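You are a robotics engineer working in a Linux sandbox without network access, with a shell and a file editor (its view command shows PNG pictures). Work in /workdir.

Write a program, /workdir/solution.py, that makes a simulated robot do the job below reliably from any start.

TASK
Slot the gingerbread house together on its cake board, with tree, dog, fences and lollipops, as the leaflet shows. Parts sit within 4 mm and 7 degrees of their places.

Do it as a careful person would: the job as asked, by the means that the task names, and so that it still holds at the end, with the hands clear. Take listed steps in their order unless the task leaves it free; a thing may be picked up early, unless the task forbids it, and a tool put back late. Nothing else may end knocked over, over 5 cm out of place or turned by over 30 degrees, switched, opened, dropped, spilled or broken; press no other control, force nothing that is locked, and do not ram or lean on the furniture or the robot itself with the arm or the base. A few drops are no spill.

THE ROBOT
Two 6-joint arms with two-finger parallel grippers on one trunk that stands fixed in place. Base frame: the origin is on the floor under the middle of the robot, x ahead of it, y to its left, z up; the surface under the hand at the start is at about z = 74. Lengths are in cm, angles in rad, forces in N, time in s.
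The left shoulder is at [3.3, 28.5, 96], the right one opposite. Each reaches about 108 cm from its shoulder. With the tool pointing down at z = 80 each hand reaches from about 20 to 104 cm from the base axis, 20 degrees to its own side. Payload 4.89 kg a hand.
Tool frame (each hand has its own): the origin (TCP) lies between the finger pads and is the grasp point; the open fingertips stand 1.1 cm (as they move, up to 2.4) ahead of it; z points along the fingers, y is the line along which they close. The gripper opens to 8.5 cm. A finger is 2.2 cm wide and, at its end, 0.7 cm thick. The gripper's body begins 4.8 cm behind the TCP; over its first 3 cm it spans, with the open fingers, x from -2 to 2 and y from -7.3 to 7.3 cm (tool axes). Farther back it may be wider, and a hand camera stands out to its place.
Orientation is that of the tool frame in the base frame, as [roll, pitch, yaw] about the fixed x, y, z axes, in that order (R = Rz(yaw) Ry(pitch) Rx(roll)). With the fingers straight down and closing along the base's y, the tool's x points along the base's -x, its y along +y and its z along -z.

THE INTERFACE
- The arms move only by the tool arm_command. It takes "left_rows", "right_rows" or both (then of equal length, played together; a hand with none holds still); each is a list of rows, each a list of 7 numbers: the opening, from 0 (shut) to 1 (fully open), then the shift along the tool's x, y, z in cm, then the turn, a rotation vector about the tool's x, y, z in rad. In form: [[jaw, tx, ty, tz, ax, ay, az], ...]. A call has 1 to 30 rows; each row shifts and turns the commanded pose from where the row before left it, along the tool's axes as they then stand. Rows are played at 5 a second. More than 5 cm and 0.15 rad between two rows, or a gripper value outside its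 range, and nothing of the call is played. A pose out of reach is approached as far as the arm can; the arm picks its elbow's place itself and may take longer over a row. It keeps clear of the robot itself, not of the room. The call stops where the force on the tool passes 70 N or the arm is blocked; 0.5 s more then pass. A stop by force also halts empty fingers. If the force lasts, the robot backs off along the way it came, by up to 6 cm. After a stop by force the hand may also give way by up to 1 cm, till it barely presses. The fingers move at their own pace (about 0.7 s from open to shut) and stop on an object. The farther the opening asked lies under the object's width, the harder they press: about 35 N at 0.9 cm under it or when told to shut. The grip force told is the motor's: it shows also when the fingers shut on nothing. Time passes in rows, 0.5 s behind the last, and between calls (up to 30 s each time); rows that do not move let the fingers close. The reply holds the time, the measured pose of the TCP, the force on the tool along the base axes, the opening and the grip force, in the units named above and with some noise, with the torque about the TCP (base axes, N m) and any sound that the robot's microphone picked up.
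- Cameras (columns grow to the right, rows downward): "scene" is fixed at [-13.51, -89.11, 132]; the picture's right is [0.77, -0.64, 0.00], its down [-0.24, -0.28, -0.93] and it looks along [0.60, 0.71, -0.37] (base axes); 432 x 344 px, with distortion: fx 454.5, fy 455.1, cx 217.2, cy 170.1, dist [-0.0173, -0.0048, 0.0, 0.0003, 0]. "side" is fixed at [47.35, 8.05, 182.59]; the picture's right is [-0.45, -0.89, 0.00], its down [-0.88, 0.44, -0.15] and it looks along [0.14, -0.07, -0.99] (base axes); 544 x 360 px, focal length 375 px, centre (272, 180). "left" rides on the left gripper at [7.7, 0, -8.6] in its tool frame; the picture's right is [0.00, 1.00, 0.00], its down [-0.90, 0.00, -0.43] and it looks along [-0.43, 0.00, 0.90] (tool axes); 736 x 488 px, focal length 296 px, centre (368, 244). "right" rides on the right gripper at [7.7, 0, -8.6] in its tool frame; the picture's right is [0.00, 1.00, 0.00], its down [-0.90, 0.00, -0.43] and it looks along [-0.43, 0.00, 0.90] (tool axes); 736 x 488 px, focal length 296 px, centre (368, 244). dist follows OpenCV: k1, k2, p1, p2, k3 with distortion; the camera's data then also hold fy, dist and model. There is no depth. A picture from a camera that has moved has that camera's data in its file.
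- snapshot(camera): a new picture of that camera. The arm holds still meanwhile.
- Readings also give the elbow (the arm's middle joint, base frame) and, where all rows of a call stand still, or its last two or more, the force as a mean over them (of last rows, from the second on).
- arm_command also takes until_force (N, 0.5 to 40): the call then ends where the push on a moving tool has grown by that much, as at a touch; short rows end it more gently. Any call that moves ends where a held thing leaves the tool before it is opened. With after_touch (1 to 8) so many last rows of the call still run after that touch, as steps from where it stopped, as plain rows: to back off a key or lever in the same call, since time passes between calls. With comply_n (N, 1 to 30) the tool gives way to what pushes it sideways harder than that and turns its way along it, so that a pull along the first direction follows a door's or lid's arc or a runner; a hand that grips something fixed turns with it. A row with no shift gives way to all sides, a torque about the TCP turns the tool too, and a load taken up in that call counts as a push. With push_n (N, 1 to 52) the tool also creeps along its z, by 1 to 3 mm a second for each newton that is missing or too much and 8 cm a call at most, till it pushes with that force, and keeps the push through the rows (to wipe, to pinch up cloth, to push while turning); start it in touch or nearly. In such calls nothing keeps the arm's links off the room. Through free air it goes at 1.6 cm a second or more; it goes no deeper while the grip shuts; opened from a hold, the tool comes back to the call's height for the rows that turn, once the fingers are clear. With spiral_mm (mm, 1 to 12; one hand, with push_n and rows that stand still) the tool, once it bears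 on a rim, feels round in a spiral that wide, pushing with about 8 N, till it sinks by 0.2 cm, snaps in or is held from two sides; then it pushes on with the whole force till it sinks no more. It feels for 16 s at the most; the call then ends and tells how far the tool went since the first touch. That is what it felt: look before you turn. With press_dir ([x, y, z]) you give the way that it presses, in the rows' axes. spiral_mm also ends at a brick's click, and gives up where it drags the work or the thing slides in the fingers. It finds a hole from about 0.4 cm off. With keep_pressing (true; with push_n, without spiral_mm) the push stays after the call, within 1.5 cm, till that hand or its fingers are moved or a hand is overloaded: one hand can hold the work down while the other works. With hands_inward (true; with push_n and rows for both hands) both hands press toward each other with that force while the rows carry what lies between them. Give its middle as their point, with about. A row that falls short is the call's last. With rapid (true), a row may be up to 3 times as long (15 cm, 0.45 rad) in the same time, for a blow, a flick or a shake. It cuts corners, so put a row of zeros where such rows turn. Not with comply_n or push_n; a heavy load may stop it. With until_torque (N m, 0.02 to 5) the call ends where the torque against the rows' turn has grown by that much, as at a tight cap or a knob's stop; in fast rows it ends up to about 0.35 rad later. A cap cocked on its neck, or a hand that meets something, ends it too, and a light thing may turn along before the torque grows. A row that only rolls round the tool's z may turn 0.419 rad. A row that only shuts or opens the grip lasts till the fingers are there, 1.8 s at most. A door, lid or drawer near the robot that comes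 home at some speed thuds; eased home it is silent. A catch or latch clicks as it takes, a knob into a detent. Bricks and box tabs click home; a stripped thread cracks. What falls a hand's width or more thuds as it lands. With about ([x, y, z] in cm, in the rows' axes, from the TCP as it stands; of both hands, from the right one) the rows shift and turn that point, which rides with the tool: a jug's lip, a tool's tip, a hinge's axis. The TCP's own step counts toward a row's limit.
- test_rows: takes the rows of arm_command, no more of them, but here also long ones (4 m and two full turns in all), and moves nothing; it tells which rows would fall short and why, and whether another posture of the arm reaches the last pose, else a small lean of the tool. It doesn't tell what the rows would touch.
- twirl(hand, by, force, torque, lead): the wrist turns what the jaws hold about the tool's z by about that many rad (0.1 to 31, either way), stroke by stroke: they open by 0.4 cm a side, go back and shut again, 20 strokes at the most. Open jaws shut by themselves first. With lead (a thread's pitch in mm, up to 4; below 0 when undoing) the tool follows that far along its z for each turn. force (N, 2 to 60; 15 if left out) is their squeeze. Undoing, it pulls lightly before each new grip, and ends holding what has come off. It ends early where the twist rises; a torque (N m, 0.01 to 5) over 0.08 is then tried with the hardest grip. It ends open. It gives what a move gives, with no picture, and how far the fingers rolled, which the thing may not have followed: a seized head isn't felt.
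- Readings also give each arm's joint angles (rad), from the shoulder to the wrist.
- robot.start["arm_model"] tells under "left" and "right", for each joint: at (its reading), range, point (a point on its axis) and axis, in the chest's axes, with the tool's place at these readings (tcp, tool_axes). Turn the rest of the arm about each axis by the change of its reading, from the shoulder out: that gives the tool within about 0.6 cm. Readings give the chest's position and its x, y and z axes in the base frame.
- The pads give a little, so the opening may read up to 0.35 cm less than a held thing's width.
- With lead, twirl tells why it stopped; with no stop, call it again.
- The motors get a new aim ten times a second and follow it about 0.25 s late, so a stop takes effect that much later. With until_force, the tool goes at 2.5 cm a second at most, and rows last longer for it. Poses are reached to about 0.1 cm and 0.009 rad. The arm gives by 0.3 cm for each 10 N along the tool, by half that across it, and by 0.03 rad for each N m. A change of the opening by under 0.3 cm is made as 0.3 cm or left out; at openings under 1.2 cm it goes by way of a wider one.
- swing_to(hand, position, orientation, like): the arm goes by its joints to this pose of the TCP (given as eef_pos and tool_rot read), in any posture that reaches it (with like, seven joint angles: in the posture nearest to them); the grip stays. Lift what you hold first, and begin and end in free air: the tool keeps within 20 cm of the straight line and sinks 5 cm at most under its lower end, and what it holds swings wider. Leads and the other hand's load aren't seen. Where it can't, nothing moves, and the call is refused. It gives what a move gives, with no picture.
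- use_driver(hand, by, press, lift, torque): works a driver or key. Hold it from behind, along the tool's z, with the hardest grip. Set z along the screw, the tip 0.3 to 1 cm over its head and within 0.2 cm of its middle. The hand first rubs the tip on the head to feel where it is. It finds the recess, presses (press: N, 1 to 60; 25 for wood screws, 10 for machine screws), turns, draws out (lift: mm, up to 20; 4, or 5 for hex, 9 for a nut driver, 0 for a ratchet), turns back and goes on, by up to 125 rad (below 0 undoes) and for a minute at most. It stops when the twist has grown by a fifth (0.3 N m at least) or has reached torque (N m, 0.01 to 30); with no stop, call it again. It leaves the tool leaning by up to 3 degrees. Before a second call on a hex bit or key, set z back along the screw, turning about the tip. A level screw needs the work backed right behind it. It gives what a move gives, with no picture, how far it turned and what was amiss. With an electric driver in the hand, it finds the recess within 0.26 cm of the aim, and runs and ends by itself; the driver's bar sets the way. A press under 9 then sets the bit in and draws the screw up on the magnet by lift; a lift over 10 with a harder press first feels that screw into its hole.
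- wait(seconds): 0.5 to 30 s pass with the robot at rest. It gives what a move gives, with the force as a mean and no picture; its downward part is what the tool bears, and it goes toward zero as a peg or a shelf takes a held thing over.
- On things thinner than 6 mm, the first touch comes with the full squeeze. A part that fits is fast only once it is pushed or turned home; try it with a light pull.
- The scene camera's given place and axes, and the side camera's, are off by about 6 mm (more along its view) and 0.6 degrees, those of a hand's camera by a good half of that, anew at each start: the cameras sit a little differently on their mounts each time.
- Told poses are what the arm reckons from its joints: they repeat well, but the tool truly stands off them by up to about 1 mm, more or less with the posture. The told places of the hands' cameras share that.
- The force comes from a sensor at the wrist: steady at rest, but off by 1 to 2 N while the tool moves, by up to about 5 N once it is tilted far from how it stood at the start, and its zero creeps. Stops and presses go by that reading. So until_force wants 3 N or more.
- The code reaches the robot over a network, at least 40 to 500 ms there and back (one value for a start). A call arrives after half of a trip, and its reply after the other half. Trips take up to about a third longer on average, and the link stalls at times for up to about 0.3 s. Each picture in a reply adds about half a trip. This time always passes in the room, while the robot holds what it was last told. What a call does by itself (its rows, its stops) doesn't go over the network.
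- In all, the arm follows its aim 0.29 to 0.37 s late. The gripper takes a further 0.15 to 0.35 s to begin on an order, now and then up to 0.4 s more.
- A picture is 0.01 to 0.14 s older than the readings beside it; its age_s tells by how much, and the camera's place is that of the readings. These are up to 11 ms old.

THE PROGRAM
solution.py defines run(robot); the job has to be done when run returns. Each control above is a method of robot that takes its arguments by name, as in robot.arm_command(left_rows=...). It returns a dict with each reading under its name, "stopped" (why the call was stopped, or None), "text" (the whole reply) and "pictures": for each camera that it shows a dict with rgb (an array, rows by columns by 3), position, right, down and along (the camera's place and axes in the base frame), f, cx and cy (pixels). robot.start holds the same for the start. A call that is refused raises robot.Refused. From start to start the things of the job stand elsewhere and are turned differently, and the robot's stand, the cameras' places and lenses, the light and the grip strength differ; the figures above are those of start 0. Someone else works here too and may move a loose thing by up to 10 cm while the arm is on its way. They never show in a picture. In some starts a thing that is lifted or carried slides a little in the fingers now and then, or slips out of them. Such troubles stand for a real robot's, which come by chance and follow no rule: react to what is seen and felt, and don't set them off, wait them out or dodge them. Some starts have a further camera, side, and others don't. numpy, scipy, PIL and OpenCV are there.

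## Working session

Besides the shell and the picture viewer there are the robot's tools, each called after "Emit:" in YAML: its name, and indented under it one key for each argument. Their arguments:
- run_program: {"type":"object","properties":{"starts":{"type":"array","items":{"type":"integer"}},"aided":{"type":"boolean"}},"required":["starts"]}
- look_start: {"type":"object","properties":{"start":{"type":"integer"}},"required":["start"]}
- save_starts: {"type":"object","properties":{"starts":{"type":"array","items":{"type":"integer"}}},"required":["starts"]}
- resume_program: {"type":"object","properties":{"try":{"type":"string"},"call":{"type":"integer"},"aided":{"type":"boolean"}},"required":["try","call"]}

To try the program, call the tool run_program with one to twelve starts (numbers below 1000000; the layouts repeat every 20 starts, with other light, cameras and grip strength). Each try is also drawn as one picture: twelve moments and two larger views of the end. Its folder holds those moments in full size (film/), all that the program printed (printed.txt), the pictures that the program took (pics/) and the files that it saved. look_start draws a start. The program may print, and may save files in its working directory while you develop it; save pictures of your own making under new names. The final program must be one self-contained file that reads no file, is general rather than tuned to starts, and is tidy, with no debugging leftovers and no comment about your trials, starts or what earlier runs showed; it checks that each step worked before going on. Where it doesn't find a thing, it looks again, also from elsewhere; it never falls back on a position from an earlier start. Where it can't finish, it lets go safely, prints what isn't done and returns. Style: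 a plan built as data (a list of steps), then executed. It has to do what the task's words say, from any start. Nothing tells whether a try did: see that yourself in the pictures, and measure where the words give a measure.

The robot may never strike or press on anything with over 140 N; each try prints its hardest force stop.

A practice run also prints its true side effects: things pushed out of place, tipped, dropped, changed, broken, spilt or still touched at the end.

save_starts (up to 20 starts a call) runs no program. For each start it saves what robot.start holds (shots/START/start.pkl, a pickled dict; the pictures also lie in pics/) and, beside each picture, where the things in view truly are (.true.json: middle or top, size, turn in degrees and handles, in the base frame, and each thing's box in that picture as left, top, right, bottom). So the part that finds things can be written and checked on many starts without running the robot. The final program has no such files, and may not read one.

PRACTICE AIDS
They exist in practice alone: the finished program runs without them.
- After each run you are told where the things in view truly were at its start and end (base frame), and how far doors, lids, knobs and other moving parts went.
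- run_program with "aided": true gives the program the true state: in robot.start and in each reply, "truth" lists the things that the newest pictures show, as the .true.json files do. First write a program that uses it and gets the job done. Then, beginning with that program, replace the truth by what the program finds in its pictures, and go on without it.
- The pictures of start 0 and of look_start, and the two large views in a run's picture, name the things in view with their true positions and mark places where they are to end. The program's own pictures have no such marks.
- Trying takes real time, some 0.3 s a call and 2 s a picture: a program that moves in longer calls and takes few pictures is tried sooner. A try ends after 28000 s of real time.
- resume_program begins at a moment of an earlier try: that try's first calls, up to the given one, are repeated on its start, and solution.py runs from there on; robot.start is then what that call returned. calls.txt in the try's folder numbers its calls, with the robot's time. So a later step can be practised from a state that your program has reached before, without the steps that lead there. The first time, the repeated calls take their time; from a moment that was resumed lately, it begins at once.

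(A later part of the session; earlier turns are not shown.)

```bash
cd /workdir && cat devrun.py devdrop.py mkres.py st.py ed.py; tail -40 runs/039_start46/trace.txt | cut -c1-220
```

```text
import pickle as _pk, time as _tm, re as _re, traceback as _tb
np.set_printoptions(precision=2,suppress=True,linewidth=200)
_LOG=[]; _S=dict(calls=0,depth=0,rig=None,builder=None); _F=open('trace.txt','w')
def _t(*a): print(f"[{_S['calls']}]"+' '*_S['depth'],*a,file=_F,flush=True)
def _d(a,b):
    s=to_step(inverse(a)@b); return f"{s[:3].round(2)}{np.degrees(s[3:]).round(1)}".replace('  ',' ')
def _desc(s): return f"{s.hand[0]}{'' if s.place is None else '/%d'%np.degrees(np.arccos(-s.tool[2,2].clip(-1,1)))}:w{s.grip.pinch.width}:{s.cost:.1f}+{s.crowding or 0:.1f}"
class _Robot:
    def __init__(s,r): s.r=r; s.start=r.start; s.Refused=r.Refused
    def snapshot(s,**k): _S['calls']+=1; return s.r.snapshot(**k)
    def arm_command(s,**k):
        _S['calls']+=1; r=s.r.arm_command(**k); h='left' if 'left_rows' in k else 'right'
        o={a:b for a,b in k.items() if 'rows' not in a and a!='press_dir'}
        extra=[l for l in r['text'].split('\n') if l.strip() and not _re.match(r'(time|left_|right_|chest|truth)',l)]
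        if r['stopped'] or any('ound' in l or 'heard' in l for l in extra):
            _t('cmd',h,o,'pos',np.array(r[h+'_eef_pos']),'F',np.array(r[h+'_contact_force']),'w',r[h+'_grip_width'],'|',(r['stopped'] or '')[:60],'|',' '.join(extra)[:260] if 'push_n' in o or not r['stopped'] or 'ound' in r['text'] else '')
        _S['last']=r; return r
_oldview=Rig.view
def _view(self,hand,picture=None):
    v=_oldview(self,hand,picture); sc=_S['builder'].scene
    _LOG.append(dict(hand=hand,call=_S['calls'] if picture is None else 0,f=v.focal,tools=v.tools,openings=v.openings,mount=v.mount.pose.copy(),nominal=self.nominal[hand],gains=v.mount.gains,time=self.reading['time'],
        bodies=[(k,b.name,b.pose.copy(),b.hand,b in self.bodies) for k,b in enumerate([sc.board,sc.leaflet]+sc.racks+sc.parts) if b.pose is not None],truth=self.reading.get('truth')))
    v.number=len(_LOG)-1
    return v
Rig.view=_view
_oldfit=fit
def fit(views,free,*a,**k):
    first={b:b.pose for b in free}; m=_oldfit(views,free,*a,**k)
    _t('fit',[v.number for v in views] if len(views)<7 else len(views),*[f"{b.name} {m[b].found}/{m[b].expected}={m[b].share:.2f} {_d(first[b],b.pose)}" for b in free])
    return m
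def _wrap(cls,name,before=None,after=None):
    old=getattr(cls,name)
    def new(s,*a,**k):
        _t(name,*(before(s,*a,**k) if before else ())); _S['depth']+=1
        try: r=old(s,*a,**k)
        except Trouble as e: _t('TROUBLE',e); raise
        finally: _S['depth']-=1
        if after: _t(' ->',*after(s,r,*a,**k))
        return r
    setattr(cls,name,new)
def _truth(rig,body):
    key={'wall':'gingerbread wall','dog':'gingerbread dog','fence':'gingerbread fence'}.get(body.name,body.name)
    T=[t for t in rig.reading.get('truth') or [] if t['name']==key]
    if not T or body.pose is None: return ()
    m=carry(rig.where(body),body.solid.middle); t=min(T,key=lambda t:np.linalg.norm(m-t['centre']))
    return 'vs truth',(m-t['centre']).round(2),'tilt',t['tilt']
_n=lambda s,*a,**k:[x.name for x in a if isinstance(x,Body)]+[x for x in a if isinstance(x,str)]
_wrap(Builder,'carry_out',lambda s,st:(st.part,'t=%.0f cpu=%.0f'%(s.rig.reading['time'],_tm.process_time())))
_oldchain=Planner.course
def _chain(s,part,step):
    t=_tm.process_time(); r=_oldchain(s,part,step)
    import sys
    if sys._getframe(1).f_code.co_name in('pick_up','deliver'): _t('chain','' if r[0] is step else 'STOPOVER',*map(_desc,r[1] or ()),'cpu %.1f'%(_tm.process_time()-t))
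    return r
Planner.course=_chain
_oldplay=Rig.play
def _play(s,hand,poses,*a,**k):
    r=_oldplay(s,hand,poses,*a,**k)
    if not r and poses and not s.reading['stopped']: _t('SHORT',hand,_d(poses[-1],s.tool(hand)),s.force(hand),len(poses),a,k,s.reading['text'][-400:].replace('\n',' '))
    return r
Rig.play=_play
_oldpinch=Builder.pinch
def _pinch(s,hand,*a):
    c=_S['calls']; T=s.rig.tool(hand); f=s.rig.force(hand); e=_d(s.rig.aim[hand],T); seq=[]; so=s.rig.set_opening
    def spy(h,o):
        r=so(h,o)
        if o<a[0].width: seq.append(f"{o:.2f}>{s.rig.opening(h)}/{s.rig.grip_force(h)}"+'!'*(not r))
        return r
    s.rig.set_opening=spy
    try: r=_oldpinch(s,hand,*a)
    finally: del s.rig.set_opening
    _t('seq',*seq); _t('pinch',r,'tries',(_S['calls']-c+1)//2,'err before',e,'moved',_d(T,s.rig.tool(hand)),'dF',(s.rig.force(hand)-f).round(1)); return r
Builder.pinch=_pinch
_wrap(Scene,'line_up',None,lambda s,r,v,p,h:_truth(s.rig,p)); _wrap(Builder,'put_down',_n)
_oldgrasp=Builder.grasp
def _grasp(s,hand,part,grip,goal,opening):
    rig=s.rig; line=rig.line; notes=[]
    def spy(h,*a,**k):
        r=line(h,*a,**k); notes.append(f"{(rig.tool(h)-goal)[:3,3].round(2)}F{rig.force(h)}".replace('  ',' ')); return r
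    rig.line=spy
    try: return _oldgrasp(s,hand,part,grip,goal,opening)
    finally: del rig.line; _t('approach',*notes)
Builder.grasp=_grasp
_wrap(Builder,'grasp',_n,lambda s,r,h,*a:('width',s.rig.opening(h),'grip',s.rig.grip_force(h),s.rig.force(h)))
_wrap(Builder,'lay_down',_n,lambda s,r,*a:(r,)); _wrap(Builder,'set_in',_n,lambda s,r,*a:(r,))
_wrap(Builder,'hand_over',_n); _wrap(Builder,'draw_clear',_n)
_oldlower=Builder.lower
def _lower(s,part,step,goal):
    rig=s.rig; seat=goal@part.pose; notes=[]; play=rig.play; hand=part.hand; f0=rig.force(hand)
    def spy(h,poses,*a,**k):
        r=play(h,poses,*a,**k)
        if k.get('rest'):
            st=to_step(inverse(seat)@rig.where(part)); f=(rig.force(h)-f0)@seat[:3,:3]
            notes.append(f"    {st[0]:5.2f} {st[1]:5.2f} {st[2]:5.2f} rot {np.degrees(st[3:]).round(2)} F {f.round(1)} g {rig.grip_force(h)}")
        return r
    rig.play=spy; _t('lower',part.name)
    try: return _oldlower(s,part,step,goal)
    finally: del rig.play; print('\n'.join(notes),file=_F,flush=True)
Builder.lower=_lower
_wrap(Builder,'is_seated',_n,lambda s,r,v,p:(r,*_truth(s.rig,p)))
_wrap(Builder,'inspect'); _wrap(Builder,'recover')
_wrap(Scene,'locate',_n,lambda s,r,p:(p.middle,*_truth(s.rig,p)))
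_wrap(Scene,'hunt',_n); _wrap(Scene,'find_holder',_n,lambda s,r,v,b:(r,)); _wrap(Scene,'find_part',_n,lambda s,r,v,p:(r,*_truth(s.rig,p)))
_wrap(Rig,'full_grip',None,lambda s,r,h:(r,)); _wrap(Scene,'sighted',None,lambda s,r,v,p:(_d(s.rig.where(p),r),))
_wrap(Scene,'has_moved',_n,lambda s,r,*a:(r,))
_wrap(Scene,'gauge',_n,lambda s,r,v,p,**k:(*_truth(s.rig,p),*(('bite %.2f'%p.bite(),) if p.kind.slight else ())))
_wrap(Scene,'survey',None,lambda s,r:('leaflet',None if s.leaflet.pose is None else (s.leaflet.middle,np.degrees(to_step(s.leaflet.pose)[5])),*_truth(s.rig,s.leaflet),[_d(s.rig.nominal[h],s.rig.mounts[h].pose) for h in HANDS]))
_init=Builder.__init__
def _newinit(s,robot,plan): _S['builder']=s; _init(s,robot,plan)
Builder.__init__=_newinit
_run=run
def run(robot):
    try: _run(_Robot(robot))
    except Exception: _t(_tb.format_exc()); raise
    finally: _t('end cpu',_tm.process_time()); _pk.dump(_LOG,open('log.pkl','wb'))
_oldcreep=creep
def creep(*a):
    r=_oldcreep(*a); _t('creep %.2f'%r); return r
_oldplant=Builder.plant
def _plant(s,part,step,goal):
    global _oldlower
    keep,_oldlower=_oldlower,_oldplant
    try: return _lower(s,part,step,goal)
    finally: _oldlower=keep
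Builder.plant=_plant
_D={'due':None,'done':set(),'R':None,'P':0.25}
_oldtake=Part.take
def _take(s,hand,grip):
    fresh=s.hand is None; _oldtake(s,hand,grip)
    if _D['R'] is None: _D['R']=np.random.default_rng(int(_S['builder'].rig.robot.start['pictures']['left']['rgb'].sum()))
    if fresh and id(s) not in _D['done']:
        _D['done'].add(id(s))
        if _D['R'].random()<_D['P']: _D['due']=(s,max(_D['R'].uniform(-.25,1),0))
Part.take=_take
_oldfollow=Rig.follow
def _follow(s,hand,path,goal,opening=None):
    if not _D['due'] or _D['due'][0].hand!=hand: return _oldfollow(s,hand,path,goal,opening)
    part,share=_D['due']; _D['due']=None; k=int(share*len(path))
    if k: _oldfollow(s,hand,path[:k],path[k-1],opening)
    _t('DROP',part.name,'share %.2f'%share,carry(s.where(part),part.solid.middle)); print('injected drop',part.name)
    o=s.order[hand]; s.set_opening(hand,min(o+.8,8.5)); s.play(hand,[],rest=5); s.set_opening(hand,o)
    s.slipped[hand]=True; s.reading['stopped']='the held thing left the tool'
    return False
Rig.follow=_follow
_oldcarry=Builder.carry_out
def _carry(s,step):
    try: _oldcarry(s,step)
    except Trouble as e:
        print('GIVEN UP',e); _t('GIVEN UP',e); s.plan=[x for x in s.plan if x is not step]
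        if any(x.part==step.part for x in PLAN[:6]): s.plan=[x for x in s.plan if x not in PLAN[:7] or any(p.step is x for p in s.scene.parts)]
        for p in s.scene.parts:
            if p.hand: s.put_down(p)
Builder.carry_out=lambda s,step: _carry(s,step) if step in s.plan else None
"""mkres.py RUN CALL [extra.py]: solution.py that goes on from that call of a devrun try with the state as believed then"""
import sys,pickle,base64,glob,zlib,numpy as np
from build import text
run,call=sys.argv[1],int(sys.argv[2]); d=glob.glob(f'/workdir/runs/{run}')[0]
L=pickle.load(open(d+'/log.pkl','rb'))
k=min([i for i,l in enumerate(L) if l['call']>call] or [len(L)-1]) if '+' in sys.argv else max(i for i,l in enumerate(L) if l['call']<=call)
st=pickle.load(open(f"/workdir/shots/{int(d.split('start')[1])%20}/start.pkl",'rb'))
ls=lambda x: x.tolist() if isinstance(x,np.ndarray) else x
cams={h:{n:ls(v) for n,v in [l for l in L if l['hand']==h][-1].items() if n in('mount','nominal','gains','f')} for h in('left','right')}
state=dict(cams=cams,bodies=[tuple(map(ls,b)) for b in L[k]['bodies']],arm_model=st['arm_model'],strength=float([x for x in open(d+'/trace.txt').read().split('full_grip')[1].split('->')[1].split()][0]) if 'full_grip' in open(d+'/trace.txt').read() else 30)
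t=text()+'\n\n'+open('devrun.py').read()+'\nimport json\n_STATE=json.loads(%r)\n'%__import__('json').dumps(state,default=ls)+open('devres.py').read()
for e in sys.argv[3:]:
    if e!='+': t+='\n\n'+open(e).read()
open('/workdir/lib.py','w').write(text()); open('/workdir/solution.py','w').write(t); print('view',k,'call',L[k]['call'],[(b[1],b[3]) for b in L[k]['bodies'] if b[3]])
from dv import *
from mock0 import Mock
import lib
def state(run,k=-1):
    """a Builder on a mock robot with the bodies as believed at view k of a run"""
    d=glob.glob(f'/workdir/runs/{run}')[0]; L=pickle.load(open(d+'/log.pkl','rb')); l=L[k]
    robot=Mock(int(d.split('start')[1])%20); b=Builder(robot,PLAN); sc=b.scene
    allb=[sc.board,sc.leaflet]+sc.racks+sc.parts
    sc.table=cv2.convexHull(np.float32([(38,-56),(38,56),(125,56),(125,-56)]))
    for i,n,p,hd,known in l['bodies']:
        x=allb[i]; x.pose=p; x.name=n; x.hand=hd
        if known: b.rig.bodies.append(x)
    for p in sc.parts:
        if p.pose is None: continue
        if p.hand: p.grip=Grip(inverse(p.pose),p.kind.grips[0].pinch,0,True); p.packed=False; continue
        if p.rack and not is_near(p.pose,p.rack.pose@p.slot,1,4): p.packed=False
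        for st in PLAN:
            if st.part==p.name and np.linalg.norm((sc.board.pose@st.seat-p.pose)[:3,3])<.7: p.step=st
    return b
def desc(s): return f"{s.hand[0]}{'' if s.place is None else '/%d'%np.degrees(np.arccos(-s.tool[2,2].clip(-1,1)))}:{s.cost:.1f}+{s.crowding or 0:.1f}"
def edit(p,*pairs):
    s=open(p).read()
    for a,b in pairs:
        assert s.count(a)==1,(p,a,s.count(a))
        s=s.replace(a,b)
    open(p,'w').write(s)
def between(p,a,b,new):
    s=open(p).read(); i=s.index(a); j=s.index(b,i) if b else len(s); open(p,'w').write(s[:i]+new+s[j:])
[987]   -> True vs truth [ 0.07  0.04 -0.06] tilt 0
[987] inspect
[997]  fit [226, 227, 228, 229] cake board 664/684=0.97 [-0.02 0.02 0.02][-0. 0. -0.]
[997]  is_seated door gable
[997]   fit [226, 227, 228, 229] door gable 113/125=0.90 [-0.02 -0.1  0.01][-0.6 -0.1 -0.4]
[997]   -> True vs truth [-0.01  0.1  -0.02] tilt 0
[997]  is_seated window gable
[997]   fit [226, 227, 228, 229] window gable 148/154=0.96 [ 0.01 -0.19 -0.11][-0.6 -0.1 -0.6]
[997]   -> True vs truth [-0.05  0.07 -0.01] tilt 0
[997]  is_seated wall
[997]   fit [226, 227, 228, 229] wall 159/179=0.89 [-0.02 0.03 -0.15][ 0.3 -0.2 -0.1]
[997]   -> True vs truth [ 0.02  0.1  -0.01] tilt 0
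[997]  is_seated wall
[997]   fit [226, 227, 228, 229] wall 84/89=0.94 [-0.  0.07 0.05][ 2.2 0.1 -0. ]
[997]   -> True vs truth [ 0.02  0.06 -0.02] tilt 1
[997]  is_seated forked tree half
[997]   fit [226, 227, 228, 229] forked tree half 105/137=0.77 [-0.01 0.14 -0.07][ 0.8 0.1 -1.2]
[997]   -> True vs truth [ 0.12  0.1  -0.01] tilt 0
[997]  is_seated pointed tree half
[997]   fit [226, 227, 228, 229] pointed tree half 121/175=0.69 [ 0.1  0.02 -0.04][-0. -0.5 -0.3]
[997]   -> True vs truth [ 0.02  0.21 -0.01] tilt 0
[997]  is_seated dog
[997]   fit [226, 227, 228, 229] dog 232/257=0.90 [0.06 0.03 0.01][ 0.5 -0.9 0.4]
[997]   -> True vs truth [ 0.1   0.1  -0.06] tilt 0
[997]  is_seated fence
[997]   fit [226, 227, 228, 229] fence 139/148=0.94 [-0.03 -0.01 -0.09][0.6 0.2 0.2]
[997]   -> True vs truth [ 0.05  0.12 -0.07] tilt 0
[997]  is_seated fence
[997]   fit [226, 227, 228, 229] fence 150/156=0.96 [-0.02 0.01 -0.07][1.1 0.1 0.1]
[997]   -> True vs truth [0.11 0.1  0.03] tilt 0
[997]  is_seated roof panel
[997]   fit [226, 227, 228, 229] roof panel 191/227=0.84 [-0.  -0.05 -0.03][ 0.1 0.1 -0. ]
[997]   -> True vs truth [0.05 0.01 0.02] tilt 35
[997]  is_seated red lollipop
[997]   fit [226, 227, 228, 229] red lollipop 135/217=0.62 [ 0.  -0.01 -0.01][-0.6 -0.1 -1.1]
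[997]   -> True vs truth [ 0.01  0.07 -0.03] tilt 0
[997]  is_seated yellow lollipop
[997]   fit [226, 227, 228, 229] yellow lollipop 141/203=0.69 [-0.  0.  0.01][0.3 0.1 0. ]
[997]   -> True vs truth [ 0.09  0.01 -0.04] tilt 0
[1001] end cpu 272.054704818
```

```bash
cd /workdir && grep -n "DROP\|GIVEN" runs/039_start46/trace.txt | head; awk '/DROP roof/{f=1} f{print; n++} n>70{exit}' runs/039_start46/trace.txt | cut -c1-200 | grep -v "  fit" | head -50; cat t22.py; cat devres.py
```

```text
282:[172]   DROP wall share 0.22 [73.25 36.95 97.44]
543:[399]   DROP roof panel share 0.78 [59.29  0.51 92.66]
709:[531] GIVEN UP the roof panel can't be set in
898:[721]   DROP fence share 1.00 [77.56 17.34 84.24]
[399]   DROP roof panel share 0.78 [59.29  0.51 92.66]
[402]   TROUBLE the right hand didn't get there: the held thing left the tool
[402]  recover
[403]  locate roof panel
[407]   -> [63.82 39.76 75.29] vs truth [ 0.12  0.06 -0.01] tilt 0
[407]  chain  l/0:w2.0:0.1+0.0 l/35:w2.0:0.7+0.0 cpu 0.1
[409]  has_moved roof panel
[409]   -> False
[409]  sighted
[409]   -> [-0.06 0.07 -0.01][-0.1 0.  0. ]
[409]  grasp roof panel left
[412]   seq 1.82>2.01/5.4
[412]   pinch True tries 1 err before [-0.01 0.08 0.02][-0.2 -0.1 -0.1] moved [-0.  0.01 0. ][ 0. -0. 0.] dF [-0.5 -0.3  0.3]
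[412]   -> width 2.01 grip 5.4 [ 0.  -0.3 -0.3]
[413]  chain  l:w2.0:0.0+0.0 l/35:w2.0:0.7+0.0 cpu 0.1
[413]  set_in roof panel
[424]   has_moved cake board
[424]    -> False
[424]   gauge roof panel
[424]    -> vs truth [0.01 0.06 0.05] tilt 35
[424]   line_up
[424]    -> vs truth [-0.02 -0.    0.08] tilt 35
[424]   lower roof panel
    -0.03  0.02  1.48 rot [ 0.21 -0.23 -0.06] F [-0.1 -0.1  0.2] g 4.9
     0.01  0.01  1.43 rot [ 0.21 -0.23 -0.06] F [-0.6 -0.6  0.3] g 4.9
     0.01 -0.01  1.15 rot [ 0.21 -0.23 -0.06] F [ 0.2 -0.4  0.3] g 5.1
    -0.02  0.01  0.82 rot [ 0.21 -0.23 -0.06] F [0.3 0.3 0.2] g 5.5
    -0.00 -0.01  0.54 rot [ 0.21 -0.23 -0.06] F [-0.4 -0.2 -0.1] g 5.7
    -0.05  0.04  0.19 rot [ 0.21 -0.23 -0.06] F [-0.  -0.1 -0.1] g 5.6
    -0.03  0.00 -0.03 rot [ 0.21 -0.23 -0.06] F [-0.6 -0.1  1.6] g 5.4
    -0.11 -0.02 -0.23 rot [ 0.18 -0.23 -0.01] F [-1.  -0.3  3.6] g 5.7
[437]   gauge roof panel
[437]    -> vs truth [ 0.07 -0.13  0.1 ] tilt 35
[439]   -> True
[444]  is_seated roof panel
[444]   -> True vs truth [ 0.03 -0.02  0.07] tilt 35
[444] carry_out roof panel t=1294 cpu=126
[444]  locate roof panel
[444]   hunt roof panel
[456]    has_moved cake board
[456]     -> False
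[456]    has_moved garden rack
[456]     -> False
[456]    has_moved house rack
[456]     -> False
[456]    find_part roof panel
[456]     -> True vs truth [ 0.09  0.05 -0.01] tilt 180
from dv import *
import sys
def show(run,ids,out='pics/a.png',half=70,scale=3,cols=3,bodyname=None,shiftk=0):
    V,M=replay(run); ims=[]
    for k in ids:
        v=V[k]; b=[b for b in v.bodies if (b.hand if bodyname is None else bodyname in b.name)][0]
        c=v.project(carry(v.where(b),b.solid.middle)); c=np.clip(c,half,v.size-half)
        ims.append(draw(v,[b],v.bodies,scale=scale,crop=(c[0]-half,c[1]-half,c[0]+half,c[1]+half)))
    mont(ims,out,cols)
if __name__=='__main__':
    show(sys.argv[1],list(map(int,sys.argv[2:])))
def _restore(robot):
    s=dict(robot.start); s['arm_model']=_STATE['arm_model']; s['pictures']={}
    for h,c in _STATE['cams'].items():
        C=from_reading(s[h+'_eef_pos'],s[h+'_tool_rot'])@np.array(c['nominal'])
        s['pictures'][h]=dict(rgb=np.zeros((488,736,3),np.uint8),f=c['f'],cx=368,cy=244,down=C[:3,1],along=C[:3,2],position=C[:3,3])
    robot.start=s; b=Builder(robot,PLAN); sc=b.scene; b.strength=dict.fromkeys(HANDS,_STATE['strength'])
    for h,c in _STATE['cams'].items(): b.rig.mounts[h]=Mount(np.array(c['mount']),.15,np.float32(c['gains']))
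    allb=[sc.board,sc.leaflet]+sc.racks+sc.parts
    sc.table=cv2.convexHull(np.float32([(38,-56),(38,56),(125,56),(125,-56)]))
    for i,n,p,hd,known in _STATE['bodies']:
        x=allb[i]; x.pose=np.array(p); x.name=n; x.hand=hd
        if known: b.rig.bodies.append(x)
    for p in sc.parts:
        if p.pose is None: continue
        if p.hand:
            q=p.pose; g=min(p.kind.grips,key=lambda g:np.dot(gap(g.tool,inverse(q)),(1,3))); p.take(p.hand,replace(g,tool=inverse(q)))
            b.rig.order[p.hand]=g.pinch.width-g.pinch.under; continue
        if p.rack and not is_near(p.pose,p.rack.pose@p.slot,1,4): p.packed=False
        for st in PLAN:
            if st.part==p.name and np.linalg.norm((sc.board.pose@st.seat-p.pose)[:3,3])<.7: p.step=st
    return b
def _go(b):
    for step in b.undone(): b.carry_out(step)
    b.inspect()
def _run(robot):
    b=_restore(robot)
    try: _go(b)
    except Trouble as e: print('Stopping',e)
    b.finish(); print('undone',[s.part for s in b.undone()])
```

```bash
cd /workdir && cat src/b_models.py; sed -n 590,640p runs/039_start46/trace.txt | cut -c1-180 | grep -v " fit " | head -30
```

```text
# ------------------------------------------------- the kit and the gripper

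TABLE = 74.0
THICK = 0.7
SLOT_DEPTH = 1.4
BOARD_TOP = 2.6
RACK_TOP = 2.0
RACK_DEPTH = 1.5
PITCH = 35 * DEG


def plate(*rings, tone="biscuit"):
    """A biscuit standing on the middle of its lower edge, its faces toward +y and -y."""
    return Solid([Prism(rings, -THICK / 2, THICK / 2, tone, UPRIGHT)], 0.3)


GABLE = plate(mirrored([(7.0, 0), (7.2, 0.3), (7.2, 8.16), (6.2, 8.86), (6.0, 8.4), (6.0, 5.0), (5.2, 5.0),
                        (5.2, 9.1), (5.05, 9.66), (4.1, 10.33), (4.58, 11.05), (4.56, 11.45), (4.02, 11.83),
                        (3.65, 11.72), (3.12, 11.02), (0, 13.2)]))
WALL = plate(mirrored([(0, 0), (3.4, 0), (3.6, 0.5), (3.6, 3.5), (4.4, 3.5), (4.4, 0.5), (4.6, 0), (5.7, 0),
                       (5.7, 7.0)]))
FORKED_HALF = plate(mirrored([(3.0, 0), (3.2, 0.3), (3.2, 2.2), (2.1, 4.0), (2.65, 4.0), (1.45, 6.4), (1.95, 6.4),
                              (1.0, 8.4), (0.6, 8.4), (0.4, 7.9), (0.4, 5.2)]), tone="fir")
POINTED_HALF = plate(mirrored([(0, 3.8), (0.4, 3.8), (0.4, 0.5), (0.6, 0), (3.2, 0), (3.2, 0.7), (2.1, 2.5),
                               (2.65, 2.5), (1.45, 4.9), (1.95, 4.9), (0.75, 7.0), (1.2, 7.0), (0, 9.4)]), tone="fir")
DOG = plate([(-2.6, 0), (2.6, 0), (2.8, 0.3), (2.8, 1.6), (2.0, 1.6), (2.1, 3.8), (3.0, 5.1), (2.6, 5.3), (1.7, 4.4),
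             (-0.8, 4.4), (-0.95, 5.6), (-1.3, 6.7), (-1.9, 6.0), (-3.4, 5.3), (-3.3, 4.6), (-2.2, 4.4), (-2.0, 1.6),
             (-2.8, 1.6), (-2.8, 0.3)], box(-1.1, 1.1, 1.6, 2.8))
FENCE = plate(mirrored([(2.6, 0), (2.8, 0.3), (2.8, 3.6), (1.93, 4.5), (0.96, 3.6), (0, 4.5)]))
ROOF = Solid([Prism([clipped(8.6, 12.8, 0.15), centred(0, 4, 1.3, 1.0), centred(0, -4, 1.3, 1.0)],
                    0, THICK, "biscuit"),
              Prism([circle(0, 0, 1.0)], THICK, 1.9), Prism([circle(0, 0, 0.7)], 1.9, 2.6)], 0.4)
STICK = Solid([Prism([circle(0, 0, 0.7)], -5.5, 5.5, "mint", UPRIGHT)])
LOLLIPOP_HEAD = 5.9


def lollipop(tone):
    """A lollipop standing on its tip, its faces toward +y and -y."""
    return Solid([Prism([circle(0, LOLLIPOP_HEAD, 1.48, 32)], -0.4, 0.4, tone, UPRIGHT),
                  Prism([circle(0, 0, 0.3)], 0.0, 4.45, "stem"),
                  Prism([circle(0, LOLLIPOP_HEAD, 1.0, 8)], -0.5, 0.5, None, UPRIGHT)], 0.25)


HOUSE_X, FRONT_Y, BACK_Y = 6.0, -1.2, 6.8
BOARD_SLOTS = [(HOUSE_X, FRONT_Y, 14.5), (HOUSE_X, BACK_Y, 14.5), (-10.5, 5.2, 6.5), (-7.5, -2.2, 5.7),
               (-11.8, -8.2, 5.7), (-5.0, -8.2, 5.7)]
BOARD_HOLES = [(1.6, -7.8), (10.4, -7.8)]
BOARD_SWEETS = [(HOUSE_X, -4.4), (HOUSE_X, -6.8), (HOUSE_X, -9.2)]
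BOARD = Solid([Prism([clipped(32, 21, 0.3)] + [centred(x, y, length, 0.75) for x, y, length in BOARD_SLOTS]
                     + [circle(x, y, 0.35, 12) for x, y in BOARD_HOLES], -SLOT_DEPTH, 0, "white", creases=True),
               Prism([clipped(32.6, 21.6, 0.3)], -BOARD_TOP, -SLOT_DEPTH)]
              + [Prism([circle(x, y, 0.9, 8)], 0, 0.2) for x, y in BOARD_SWEETS], 0.5)


def rack(rows, holes=()):
    rings = [centred(0, 0, 17, 20)] + [centred(0, y, 15.1, 0.82) for y in rows] + [circle(*h, 0.35, 12) for h in holes]
    return Solid([Prism(rings, -RACK_DEPTH, 0, "wood", creases=True),
                  Prism([centred(0, 0, 17, 20)], -RACK_TOP, -RACK_DEPTH)], 0.6)


HOUSE_ROWS, GARDEN_ROWS = (-7.5, -2.5, 2.5, 7.5), (-8.0, -4.0, 0.0, 4.0)
HOUSE_RACK = rack(HOUSE_ROWS)
GARDEN_RACK = rack(GARDEN_ROWS, [(-4, 8), (4, 8)])

LEAFLET = Solid([Prism([[(0, 0), (19.3, 0), (16.0, 26.5), (14.5, 26.5)]], -21, 21, None, UPRIGHT)], 0.7)
SHEET = Solid([Prism([box(0, 30.2, -21, 21)], -0.1, 0, "paper", turn(-61.3 * DEG * Y)[:3, :3])], 1.0)

FULL_OPENING = 8.5


def fingertip(opening):
    """How far the fingertips stand ahead of the TCP."""
    return np.sqrt(33.05 - (opening / 2 - 0.55) ** 2) - 3.33


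def link(a, b, radius):
    a, b = np.array(a), np.array(b)
    along = unit(b - a) * radius
    across = np.array([-along[1], along[0]])
    return [a - along / 2 + across, a - along, a - along / 2 - across,
            b + along / 2 - across, b + along, b + along / 2 + across]


@functools.lru_cache(None)
def _gripper(opening, margin, filled):
    y, tip = opening / 2, fingertip(opening)
    pivot, outer = np.array([y + 0.77, tip - 4.45]), np.array([y + 2.57, tip - 5.1])
    swing = np.arctan2(3.7, 4.4) - np.arctan2(pivot[0] - 1.32, pivot[1] + 7.76)
    knee = np.array([3.06, -8.36]) + 3.17 * np.array([np.cos(swing - 0.12), np.sin(swing - 0.12)])
    finger = [(box(y, y + 0.7 + margin, tip - 3.8, tip + margin), 1.1),
              ([(y + 0.6, tip - 0.6), (y + 1.1 + margin, tip - 0.6), (y + 1.5 + margin, tip - 1.3),
                (y + 1.6 + margin, tip - 3.6), (y + 3.0 + margin, tip - 4.7), (y + 0.6, tip - 5.0)], 0.75),
              (link(pivot, (1.32, -7.76), 0.65 + margin), 1.95),
              (link(outer, knee, 0.6 + margin), 1.35),
              (link(knee, (3.06, -8.36), 0.65 + margin), 0.9)]
    prisms = [Prism([np.array(ring) * (side, 1)], -half - margin, half + margin, None, SIDEWAYS)
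              for ring, half in finger for side in (1, -1)]
    prisms += [Prism([centred(0, 0, 6.0 + 2 * margin, 7.5)], -9.5, -6.5 + margin),
               Prism([circle(0, 0, 3.9, 12)], -20, -9.5)]
    if not margin:
        prisms += [Prism([box(6.3, 10.6, -2.2, 2.2)], -12.6, -7.9), Prism([box(3, 7, -1, 1)], -13.5, -10.5),
                   Prism([box(-5.5, -3, -1.9, 1.9)], -12.2, -8.2)]
    if filled:
        prisms += [Prism([centred(0, 0, 2.2, opening + 1)], -6.5, fingertip(0))]
    return Solid(prisms, 0.8)


def gripper(opening, margin=0.0, filled=False):
    """The gripper in its tool frame.

    With a margin it is widened and lacks its camera and the box opposite; filled, it takes in what the fingers sweep as they shut.
    """
    return _gripper(round(float(np.clip(opening, 0, FULL_OPENING)) * 5) / 5, margin, filled)
[444]  locate roof panel
[444]   hunt roof panel
[456]    has_moved cake board
[456]     -> False
[456]    has_moved garden rack
[456]     -> False
[456]    has_moved house rack
[456]     -> False
[456]    find_part roof panel
[456]     -> True vs truth [ 0.09  0.05 -0.01] tilt 180
[460]   -> [ 59.56 -10.12  75.31] vs truth [0.06 0.08 0.01] tilt 180
[460]  chain  cpu 2.3
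[460]  draw_clear roof panel
[465]  recover
[465]  locate roof panel
[469]   -> [ 57.27 -11.93  75.32] vs truth [0.07 0.07 0.02] tilt 180
[469]  chain  cpu 2.2
[469]  draw_clear roof panel
[474]  recover
[474]  locate roof panel
[478]   -> [ 55.13 -14.07  75.33] vs truth [0.03 0.03 0.03] tilt 163
[478]  chain  cpu 2.0
[478]  draw_clear roof panel
[478]  recover
[478]  locate roof panel
[483]   -> [ 55.11 -14.09  75.34] vs truth [0.01 0.01 0.04] tilt 163
[483]  chain  cpu 2.0
[483]  draw_clear roof panel
[483]  recover
[483]  locate roof panel
```

```bash
cd /workdir && cat src/d_motion.py
```

```text
# ----------------------------------------------------------------- motion

HANDS = ("left", "right")
DOWN = pose(np.diag([-1.0, 1.0, -1.0]))
DETOURS = 400
ROOM = 2.2
ARM_MARGIN = 2.0


class Trouble(Exception):
    """A step didn't work out."""


def other(hand):
    return HANDS[hand == "left"]


def from_reading(position, angles):
    roll, pitch, yaw = angles
    return shift(position) @ turn(yaw * Z) @ turn(pitch * Y) @ turn(roll * X)


class Arm:
    """The kinematics of one arm, elbow up.

    A posture is: pan, the upper arm's lean, the elbow's bend, the lean of the
    wrist's link, the tool's angle to the shoulder's axis, and the tool's roll.
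    """

    def __init__(self, model, chest):
        base, shoulder, _, elbow, wrist, knuckle, flange = np.array(model["point"]) + chest
        tool_z = np.array(model["axis"][6]) * np.sign(np.array(model["axis"][6]) @ (model["tcp"] + chest - flange))
        side = unit(np.array(model["axis"][1]))
        self.base = base
        self.upper_offset, self.fore_offset, self.wrist_offset = (np.array([shoulder, elbow, knuckle]) - base) @ side
        self.upper = np.linalg.norm(np.cross(elbow - shoulder, side))
        self.fore = np.linalg.norm(np.cross(wrist - elbow, side))
        self.link = np.linalg.norm(np.cross(flange - knuckle, tool_z))
        self.hand = (model["tcp"] + chest - knuckle) @ tool_z
        self.ranges = np.array(model["range"])

    def posture(self, tool, strict=True):
        """The posture for a tool pose; None where that is out of reach or too near a limit."""
        tool_z = tool[:3, 2]
        centre = tool[:3, 3] - self.hand * tool_z - self.base
        pan = np.arctan2(centre[1], centre[0]) - np.arcsin(np.clip(self.wrist_offset / np.hypot(*centre[:2]), -1, 1))
        out, side = np.array([np.cos(pan), np.sin(pan), 0]), np.array([-np.sin(pan), np.cos(pan), 0])
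        link_axis = unit(np.cross(tool_z, side))
        radial, height = (centre - self.link * link_axis) @ out, centre[2] - self.link * link_axis[2]
        cosine = (radial ** 2 + height ** 2 - self.upper ** 2 - self.fore ** 2) / (2 * self.upper * self.fore)
        bend = np.arccos(np.clip(cosine, -1, 1))
        lean = np.arctan2(radial, height) - np.arctan2(self.fore * np.sin(bend), self.upper + self.fore * np.cos(bend))
        roll = np.arctan2(np.cross(link_axis, -tool[:3, 0]) @ tool_z, -link_axis @ tool[:3, 0])
        result = np.array([pan, lean, bend, np.arctan2(link_axis @ out, link_axis[2]), np.arccos(tool_z @ side), roll])
        return result if not strict or self.allows(result) else None

    def allows(self, posture):
        _, lean, bend, link_lean, tool_angle, roll = posture
        wrist = lean + bend + np.pi / 2 - link_lean
        return (0.3 < bend < self.ranges[3][1] - 0.25 and -0.6 < lean < self.ranges[1][1] - 0.2
                and 0.1 < wrist < 3.4 and np.sin(tool_angle) > 0.4 and abs(roll) < self.ranges[6][1] - 0.1)

    def strain(self, *tools):
        """How awkward the worst of these tool poses is for the arm; infinite if one is out of reach."""
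        postures = [self.posture(tool) for tool in tools]
        if any(posture is None for posture in postures):
            return np.inf
        return max(3 * max(0.6 - bend, 0) + 3 * max(0.75 - np.sin(tool_angle), 0) + 0.1 * abs(roll)
                   + max(abs(roll) - 2.4, 0) for _, _, bend, _, tool_angle, roll in postures)

    def detours(self, first, last, passable, tries):
        """Grows random branches from both ends of a move and yields ways that join them."""
        random, trees = np.random.default_rng(0), ([[first]], [[last]])
        for side in itertools.islice(itertools.cycle((0, 1)), tries):
            branch = trees[side][random.integers(len(trees[side]))]
            posture = branch[-1] + random.normal(size=6) * (0.12, 0.15, 0.2, 0.15, 0.15, 0.3)
            if self.allows(posture) and passable(branch[-1], posture):
                trees[side].append(branch + [posture])
                for far in (trees[1 - side][0], trees[1 - side][-1]):
                    if passable(posture, far[-1]):
                        yield (branch + [posture] + far[::-1])[::1 - 2 * side]

    def _chain(self, posture):
        pan, lean, bend, link_lean, tool_angle, _ = posture
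        out, side = np.array([np.cos(pan), np.sin(pan), 0]), np.array([-np.sin(pan), np.cos(pan), 0])
        upper, fore, link_axis = (np.sin(a) * out + np.cos(a) * Z for a in (lean, lean + bend, link_lean))
        elbow = self.base + self.upper * upper
        tool_z = np.cos(tool_angle) * side + np.sin(tool_angle) * np.cross(side, link_axis)
        return side, elbow, elbow + self.fore * fore, link_axis, tool_z

    def tool(self, posture):
        side, _, wrist, link_axis, tool_z = self._chain(posture)
        position = wrist + self.wrist_offset * side + self.link * link_axis + self.hand * tool_z
        return axes(np.cross(link_axis, tool_z), tool_z, position) @ turn(posture[5] * Z)

    def balls(self, posture):
        """Balls that cover the arm up to the gripper, as rows of centre and radius."""
        side, elbow, wrist, link_axis, tool_z = self._chain(posture)
        knuckle = wrist + self.wrist_offset * side
        centre = knuckle + self.link * link_axis
        inward = np.sign(self.wrist_offset) * side
        rods = [(self.base + self.upper_offset * side, elbow + self.upper_offset * side, 7.0, 6),
                (elbow + self.fore_offset * side, wrist + self.fore_offset * side, 5.2, 9),
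                (wrist - 2 * inward, knuckle, 4.8, 4), (knuckle - 2 * link_axis, centre, 4.8, 4),
                (centre - 2 * tool_z, centre + 9 * tool_z, 4.6, 4)]
        return np.vstack([np.c_[np.linspace(a, b, count), np.full(count, radius)] for a, b, radius, count in rods])


class Rig:
    """The robot and what it knows of the things around it."""

    def __init__(self, robot):
        self.robot = robot
        self.reading = robot.start
        chest = np.array(robot.start["chest position"])
        self.arms = {hand: Arm(robot.start["arm_model"][hand], chest) for hand in HANDS}
        self.aim = {hand: self.tool(hand) for hand in HANDS}
        self.order = {hand: min(self.opening(hand), FULL_OPENING) for hand in HANDS}
        self.nominal = {hand: inverse(self.tool(hand)) @ self._camera(robot.start["pictures"][hand]) for hand in HANDS}
        self.mounts = {hand: Mount(self.nominal[hand]) for hand in HANDS}
        self.bodies = []
        self.floor = TABLE
        self.slipped = dict.fromkeys(HANDS, False)

    # readings

    def tool(self, hand):
        return from_reading(self.reading[f"{hand}_eef_pos"], self.reading[f"{hand}_tool_rot"])

    def opening(self, hand):
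        return self.reading[f"{hand}_grip_width"]

    def force(self, hand):
        return np.array(self.reading[f"{hand}_contact_force"])

    def grip_force(self, hand):
        return self.reading[f"{hand}_grasp_force"]

    def where(self, body):
        return body.pose if body.hand is None else self.tool(body.hand) @ body.pose

    def held(self, hand):
        return [body for body in self.bodies if body.hand == hand]

    @staticmethod
    def _camera(picture):
        return axes(picture["down"], picture["along"], picture["position"])

    def view(self, hand, picture=None):
        picture = picture or self.robot.snapshot(camera=hand)["pictures"][hand]
        return self.view_from(hand, self._camera(picture) @ inverse(self.nominal[hand]), self.opening(hand), picture)

    def view_from(self, hand, tool, opening, picture=None):
        """The view from this tool pose; without a picture it serves to tell what would be in sight."""
        tools = {other(hand): self.tool(other(hand)), hand: tool}
        openings = {other(hand): self.opening(other(hand)), hand: opening}
        openings = {name: width + 0.2 * bool(self.held(name)) for name, width in openings.items()}
        return View(hand, picture or self.robot.start["pictures"][hand], tools, openings, self.mounts[hand])

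    # commands

    def play(self, hand, poses, opening=None, rest=0, **options):
        """Leads the tool through the poses.  Returns False if the robot stopped on the way."""
        if opening is not None:
            self.order[hand] = float(np.clip(opening, 0, FULL_OPENING))
        jaw, rows, last = self.order[hand] / FULL_OPENING, [], self.aim[hand]
        for target in poses:
            distance, angle = gap(last, target)
            count = int(max(distance / 4.5, angle / 0.14)) + 1
            for goal in [between(last, target, (k + 1) / count) for k in range(count)]:
                rows.append([jaw, *map(float, to_step(inverse(last) @ goal))])
                last = goal
        rows += [[jaw, 0, 0, 0, 0, 0, 0]] * rest
        for first in range(0, len(rows), 30):
            self.reading = self.robot.arm_command(**{f"{hand}_rows": rows[first:first + 30]}, **options)
            if self.reading["stopped"]:
                self.slipped[hand] |= "left the tool" in self.reading["stopped"]
                break
        distance, angle = gap(last, self.tool(hand))
        arrived = not self.reading["stopped"] and distance < 0.6 and angle < 0.05
        self.aim[hand] = last if arrived and "push_n" not in options and "comply_n" not in options else self.tool(hand)
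        return arrived

    def line(self, hand, goal, step=3.0, **options):
        """Moves the tool straight to a pose, by so many cm a row."""
        start = self.aim[hand]
        count = int(gap(start, goal)[0] / step) + 1
        return self.play(hand, [between(start, goal, (k + 1) / count) for k in range(count)], **options)

    def set_opening(self, hand, opening):
        self.slipped[hand] = False
        return self.play(hand, [], opening, rest=5)

    def full_grip(self, hand):
        """The force with which the empty fingers shut; a light grip is a share of that."""
        opening = self.order[hand]
        self.set_opening(hand, 0)
        force = self.grip_force(hand)
        self.set_opening(hand, opening)
        return force

    def home_in(self, hand, goal, way, points):
        """Comes to a pose against `way`, again with a correction while points that ride with the tool miss their line.

        Returns the pose that has to be ordered for it.
        """
        order = goal
        for _ in range(4):
            self.line(hand, shift(0.5 * way) @ order, 1.0)
            self.line(hand, order, 0.25, rest=4)
            miss = carry(self.tool(hand), points) - carry(goal, points)
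            if np.linalg.norm(np.cross(miss, way), axis=1).max() < 0.03:
                break
            if np.linalg.norm(np.cross(miss - miss.mean(0), way), axis=1).max() < 0.025:
                order = shift(-0.7 * miss.mean(0)) @ order
            else:
                order = order @ between(np.eye(4), inverse(self.tool(hand)) @ goal, 0.8)
        return self.aim[hand]

    # clearances

    def hand_room(self, tool, shape, load=(), ignore=(), within=2.0):
        """The least gap between the things at rest and a gripper of this shape at this pose, with its load."""
        movers = [(shape, tool)] + [(solid, tool @ offset) for solid, offset in load]
        room = min(within, min(carry(place, solid.skin)[:, 2].min() for solid, place in movers) - self.floor)
        for body in self.bodies:
            if body.hand is None and body not in ignore:
                for solid, place in movers:
                    room = min(room, clearance(solid, place, body.solid, body.pose, max(room, 0.01)))
        return room

    def _balls(self, hand, posture, load):
        """Balls that cover an arm's links, and balls that cover its gripper and its load."""
        tool = self.arms[hand].tool(posture)
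        fingers = np.array([[0, 0, -11, 4.6], [0, 3.5, -6, 3.2], [0, -3.5, -6, 3.2], [0, 3, -0.5, 2.8],
                            [0, -3, -0.5, 2.8], [8.4, 0, -10.2, 3.3], [-4, 0, -10.2, 3.0]])
        extra = [np.r_[carry(tool @ offset, solid.middle), solid.radius] for solid, offset in load]
        return self.arms[hand].balls(posture), np.vstack([np.c_[carry(tool, fingers[:, :3]), fingers[:, 3]], *extra])

    def load(self, hand):
        return [(body.solid, body.pose) for body in self.held(hand)]

    def arm_room(self, hand, posture):
        """The least gap between the arm's links and the things at rest."""
        balls = self.arms[hand].balls(posture)[6:]
        room = (balls[:, 2] - balls[:, 3]).min() - self.floor
        for body in self.bodies:
            local = carry(inverse(body.pose), balls[:, :3])
            if body.hand is None and np.linalg.norm(local - body.solid.middle, axis=1).min() < body.solid.radius + 9:
                room = min(room, (body.solid.distance(local, 9) - balls[:, 3]).min())
        return room

    def links_room(self, hand, posture, opposite):
        """The least gaps between the two arms: where a link is concerned, and roughly between the hands."""
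        def room(a, b):
            return (np.linalg.norm(a[:, None, :3] - b[:, :3], axis=2) - a[:, 3:] - b[:, 3]).min()

        links, end = self._balls(hand, posture, self.load(hand))
        far_links, far_end = self._balls(other(hand), opposite, self.load(other(hand)))
        for balls in (links, far_links):
            balls[:15, 3] += ARM_MARGIN
        return min(room(links, far_links), room(links, far_end), room(end, far_links)), room(end, far_end)

    def arms_room(self, hand, posture, shape):
        """The least gap between this arm and the other one as it stands, with their loads."""
        name = other(hand)
        links, hands = self.links_room(hand, posture, self.arms[name].posture(self.tool(name), False))
        if hands < 3:
            tool = self.arms[hand].tool(posture)
            mine = [(shape, np.eye(4))] + self.load(hand)
            theirs = [(gripper(self.opening(name)), np.eye(4))] + self.load(name)
            hands = min(clearance(a, tool @ a_pose, b, self.tool(name) @ b_pose)
                        for a, a_pose in mine for b, b_pose in theirs)
        return min(links, hands)

    def is_clear(self, hand, posture, shape, room=ROOM):
        return (self.arms_room(hand, posture, shape) > room and self.arm_room(hand, posture) > min(room, 1.5)
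                and self.hand_room(self.arms[hand].tool(posture), shape, self.load(hand), within=max(room, 0) + 0.1) > room)

    # paths

    def escape(self, hand, tool, opening, shape, ways):
        """The nearest pose on a straight, clear line from this one where a gripper of that shape has room all round."""
        arm, slim = self.arms[hand], gripper(opening)
        inward = unit((arm.base - tool[:3, 3]) * (1, 1, 0))
        least = min(self.hand_room(tool, slim, self.load(hand)), 0.6) - 0.3
        back = -tool[:3, 2]
        for way in (*ways, *((Z, back) if self.held(hand) else (back, Z)), unit(Z + 0.5 * inward), unit(Z + 2 * inward)):
            for run in range(21):
                posture = arm.posture(shift(run * way) @ tool, run > 0)
                if posture is None or run and not self.is_clear(hand, posture, slim, least):
                    break
                if self.is_clear(hand, posture, shape):
                    return shift(run * way) @ tool
        return None

    def _stretch(self, hand, first, last):
        arm = self.arms[hand]
        distance, _ = gap(arm.tool(first), arm.tool(last))
        change = np.abs(last - first)
        count = int(max(distance / 2.5, np.linalg.norm([change[0] + change[5], change[3], change[4]]) / 0.1)) + 1
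        return [first + (last - first) * (k + 1) / count for k in range(count)]

    def route(self, hand, goal, opening, ways=(), tries=0):
        """Tool poses through free air from near the hand to near the goal, or None; so many detours may be tried."""
        arm, shape = self.arms[hand], gripper(opening, filled=not self.held(hand))
        start = self.escape(hand, self.aim[hand], self.opening(hand),
                            gripper(max(opening, self.opening(hand)), filled=not self.held(hand)), ways)
        end = None if start is None else self.escape(hand, goal, opening, shape, ways)
        if end is None:
            return None
        first, last = arm.posture(start, False), arm.posture(end, False)

        def through(stops):
            return [p for a, b in zip(stops, stops[1:]) if np.abs(a - b).max() > 1e-3 for p in self._stretch(hand, a, b)]

        def passable(*stops):
            postures = through(stops)
            return all(arm.tool(postures[k])[0, 3] > 25 and self.is_clear(hand, postures[k], shape, ROOM - 0.2)
                       for k in sorted(range(len(postures)), key=lambda k: (k % 4, k)))

        def raised(tool, height):
            for back in (0, 4, 10, 18):
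                toward = unit((arm.base - tool[:3, 3]) * (1, 1, 0))
                posture = arm.posture(shift(max(height - tool[2, 3], 0) * Z + back * toward) @ tool)
                if posture is not None:
                    return posture

        low, home = min(start[2, 3], end[2, 3]), arm.posture(self.home(hand))
        plans = [[first, last]]
        plans += [[first, raised(start, low + rise), raised(end, low + rise), last] for rise in (3, 6, 10, 15, 21, 28)]
        plans += [[first, raised(start, height), home, raised(end, height), last] for height in (low + 6, 104, 112)]
        for stops in itertools.chain(plans, arm.detours(first, last, passable, tries)):
            if all(stop is not None for stop in stops) and passable(*stops):
                return [start] + [arm.tool(posture) for posture in through(stops)[:-1]] + [end]
        return None

    def follow(self, hand, path, goal, opening=None):
        """Goes straight to a route's first pose, sets the fingers, takes the route and goes straight on to the goal."""
        if gap(self.aim[hand], path[0])[0] > 0.1 and not self.line(hand, path[0], 1.5):
            return False
        if gap(path[-1], goal)[0] < 0.1:
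            arrived = self.play(hand, path, opening, rest=4)
        else:
            arrived = self.play(hand, path, opening, rest=1) and self.line(hand, goal, 1.5, rest=4)
        self.true_up(hand)
        return arrived

    def true_up(self, hand):
        """The pose summed up from the rows drifts off the robot's own; at rest in free air it is drawn to the reading."""
        drift = to_step(inverse(self.aim[hand]) @ self.tool(hand))
        self.aim[hand] = self.aim[hand] @ from_step(drift * np.repeat([0.8, 0.2], 3))

    def home(self, hand):
        return shift(44, 40 if hand == "left" else -40, 104) @ DOWN

    def berth(self, hand):
        """Where a hand waits so that the other can reach across."""
        return shift(40, 58 if hand == "left" else -58, 106) @ DOWN

    def travel(self, hand, goal, opening=None, ways=()):
        """Takes the hand to a pose; the other arm, if it is empty, makes way where it has to.

        Close to things it moves in straight lines, along one of the `ways` if it may be.
        """
        name, width = other(hand), opening or self.opening(hand)
        posture = self.arms[hand].posture(goal)
        if posture is None:
            raise Trouble(f"the {hand} hand can't reach where it has to go")
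        free = self.held(name) or self.arms_room(hand, posture, gripper(width)) > ROOM
        path = self.route(hand, goal, width, ways) if free else None
        arrived = path and self.follow(hand, path, goal, opening)
        if not arrived and not (path and self.reading["stopped"]):
            if not self.held(name):
                self.park(name)
            path = self.route(hand, goal, width, ways, DETOURS)
            if path is None:
                raise Trouble(f"the {hand} hand finds no clear way")
            arrived = self.follow(hand, path, goal, opening)
        if not arrived:
            raise Trouble(f"the {hand} hand didn't get there: {self.reading['stopped'] or 'it fell short'}")

    def park(self, hand):
        if max(gap(self.aim[hand], self.berth(hand))) < 0.01:
            return True
        path = self.route(hand, self.berth(hand), self.opening(hand), tries=DETOURS)
        return bool(path) and self.follow(hand, path, self.berth(hand))

    def has_room(self, hand, tool):
        """Whether the arm's links clear the things at rest and the other arm in its berth."""
        posture, name = self.arms[hand].posture(tool), other(hand)
        return self.arm_room(hand, posture) > 1 and min(
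            self.links_room(hand, posture, self.arms[name].posture(self.berth(name)))) > ROOM + 1

    def make_way(self, hand, tools, opening):
        """Parks the other arm if this one would come too near it at one of the tool poses."""
        postures = [self.arms[hand].posture(tool, False) for tool in tools]
        if min(self.arms_room(hand, posture, gripper(opening)) for posture in postures) < 2 and not self.park(other(hand)):
            raise Trouble(f"the {other(hand)} arm can't make way")

    @contextlib.contextmanager
    def keeping_high(self):
        """Keeps the hands above anything that may stand on the table unseen."""
        for hand in HANDS:
            if self.tool(hand)[2, 3] < 100:
                self.park(hand)
        self.floor = TABLE + 16
        try:
            yield
        finally:
            self.floor = TABLE

    def viewpoint(self, hand, target, distance, azimuth, dip, roll=0.0):
        """The tool pose whose camera looks at the target toward this azimuth, dipping so far under the level."""
        along = np.array([np.cos(azimuth) * np.cos(dip), np.sin(azimuth) * np.cos(dip), -np.sin(dip)])
        right = np.array([-np.sin(azimuth), np.cos(azimuth), 0])
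        camera = axes(np.cross(along, right), along, target - distance * along) @ turn(roll * Z) @ turn(-0.15 * X)
        return camera @ inverse(self.nominal[hand])
```

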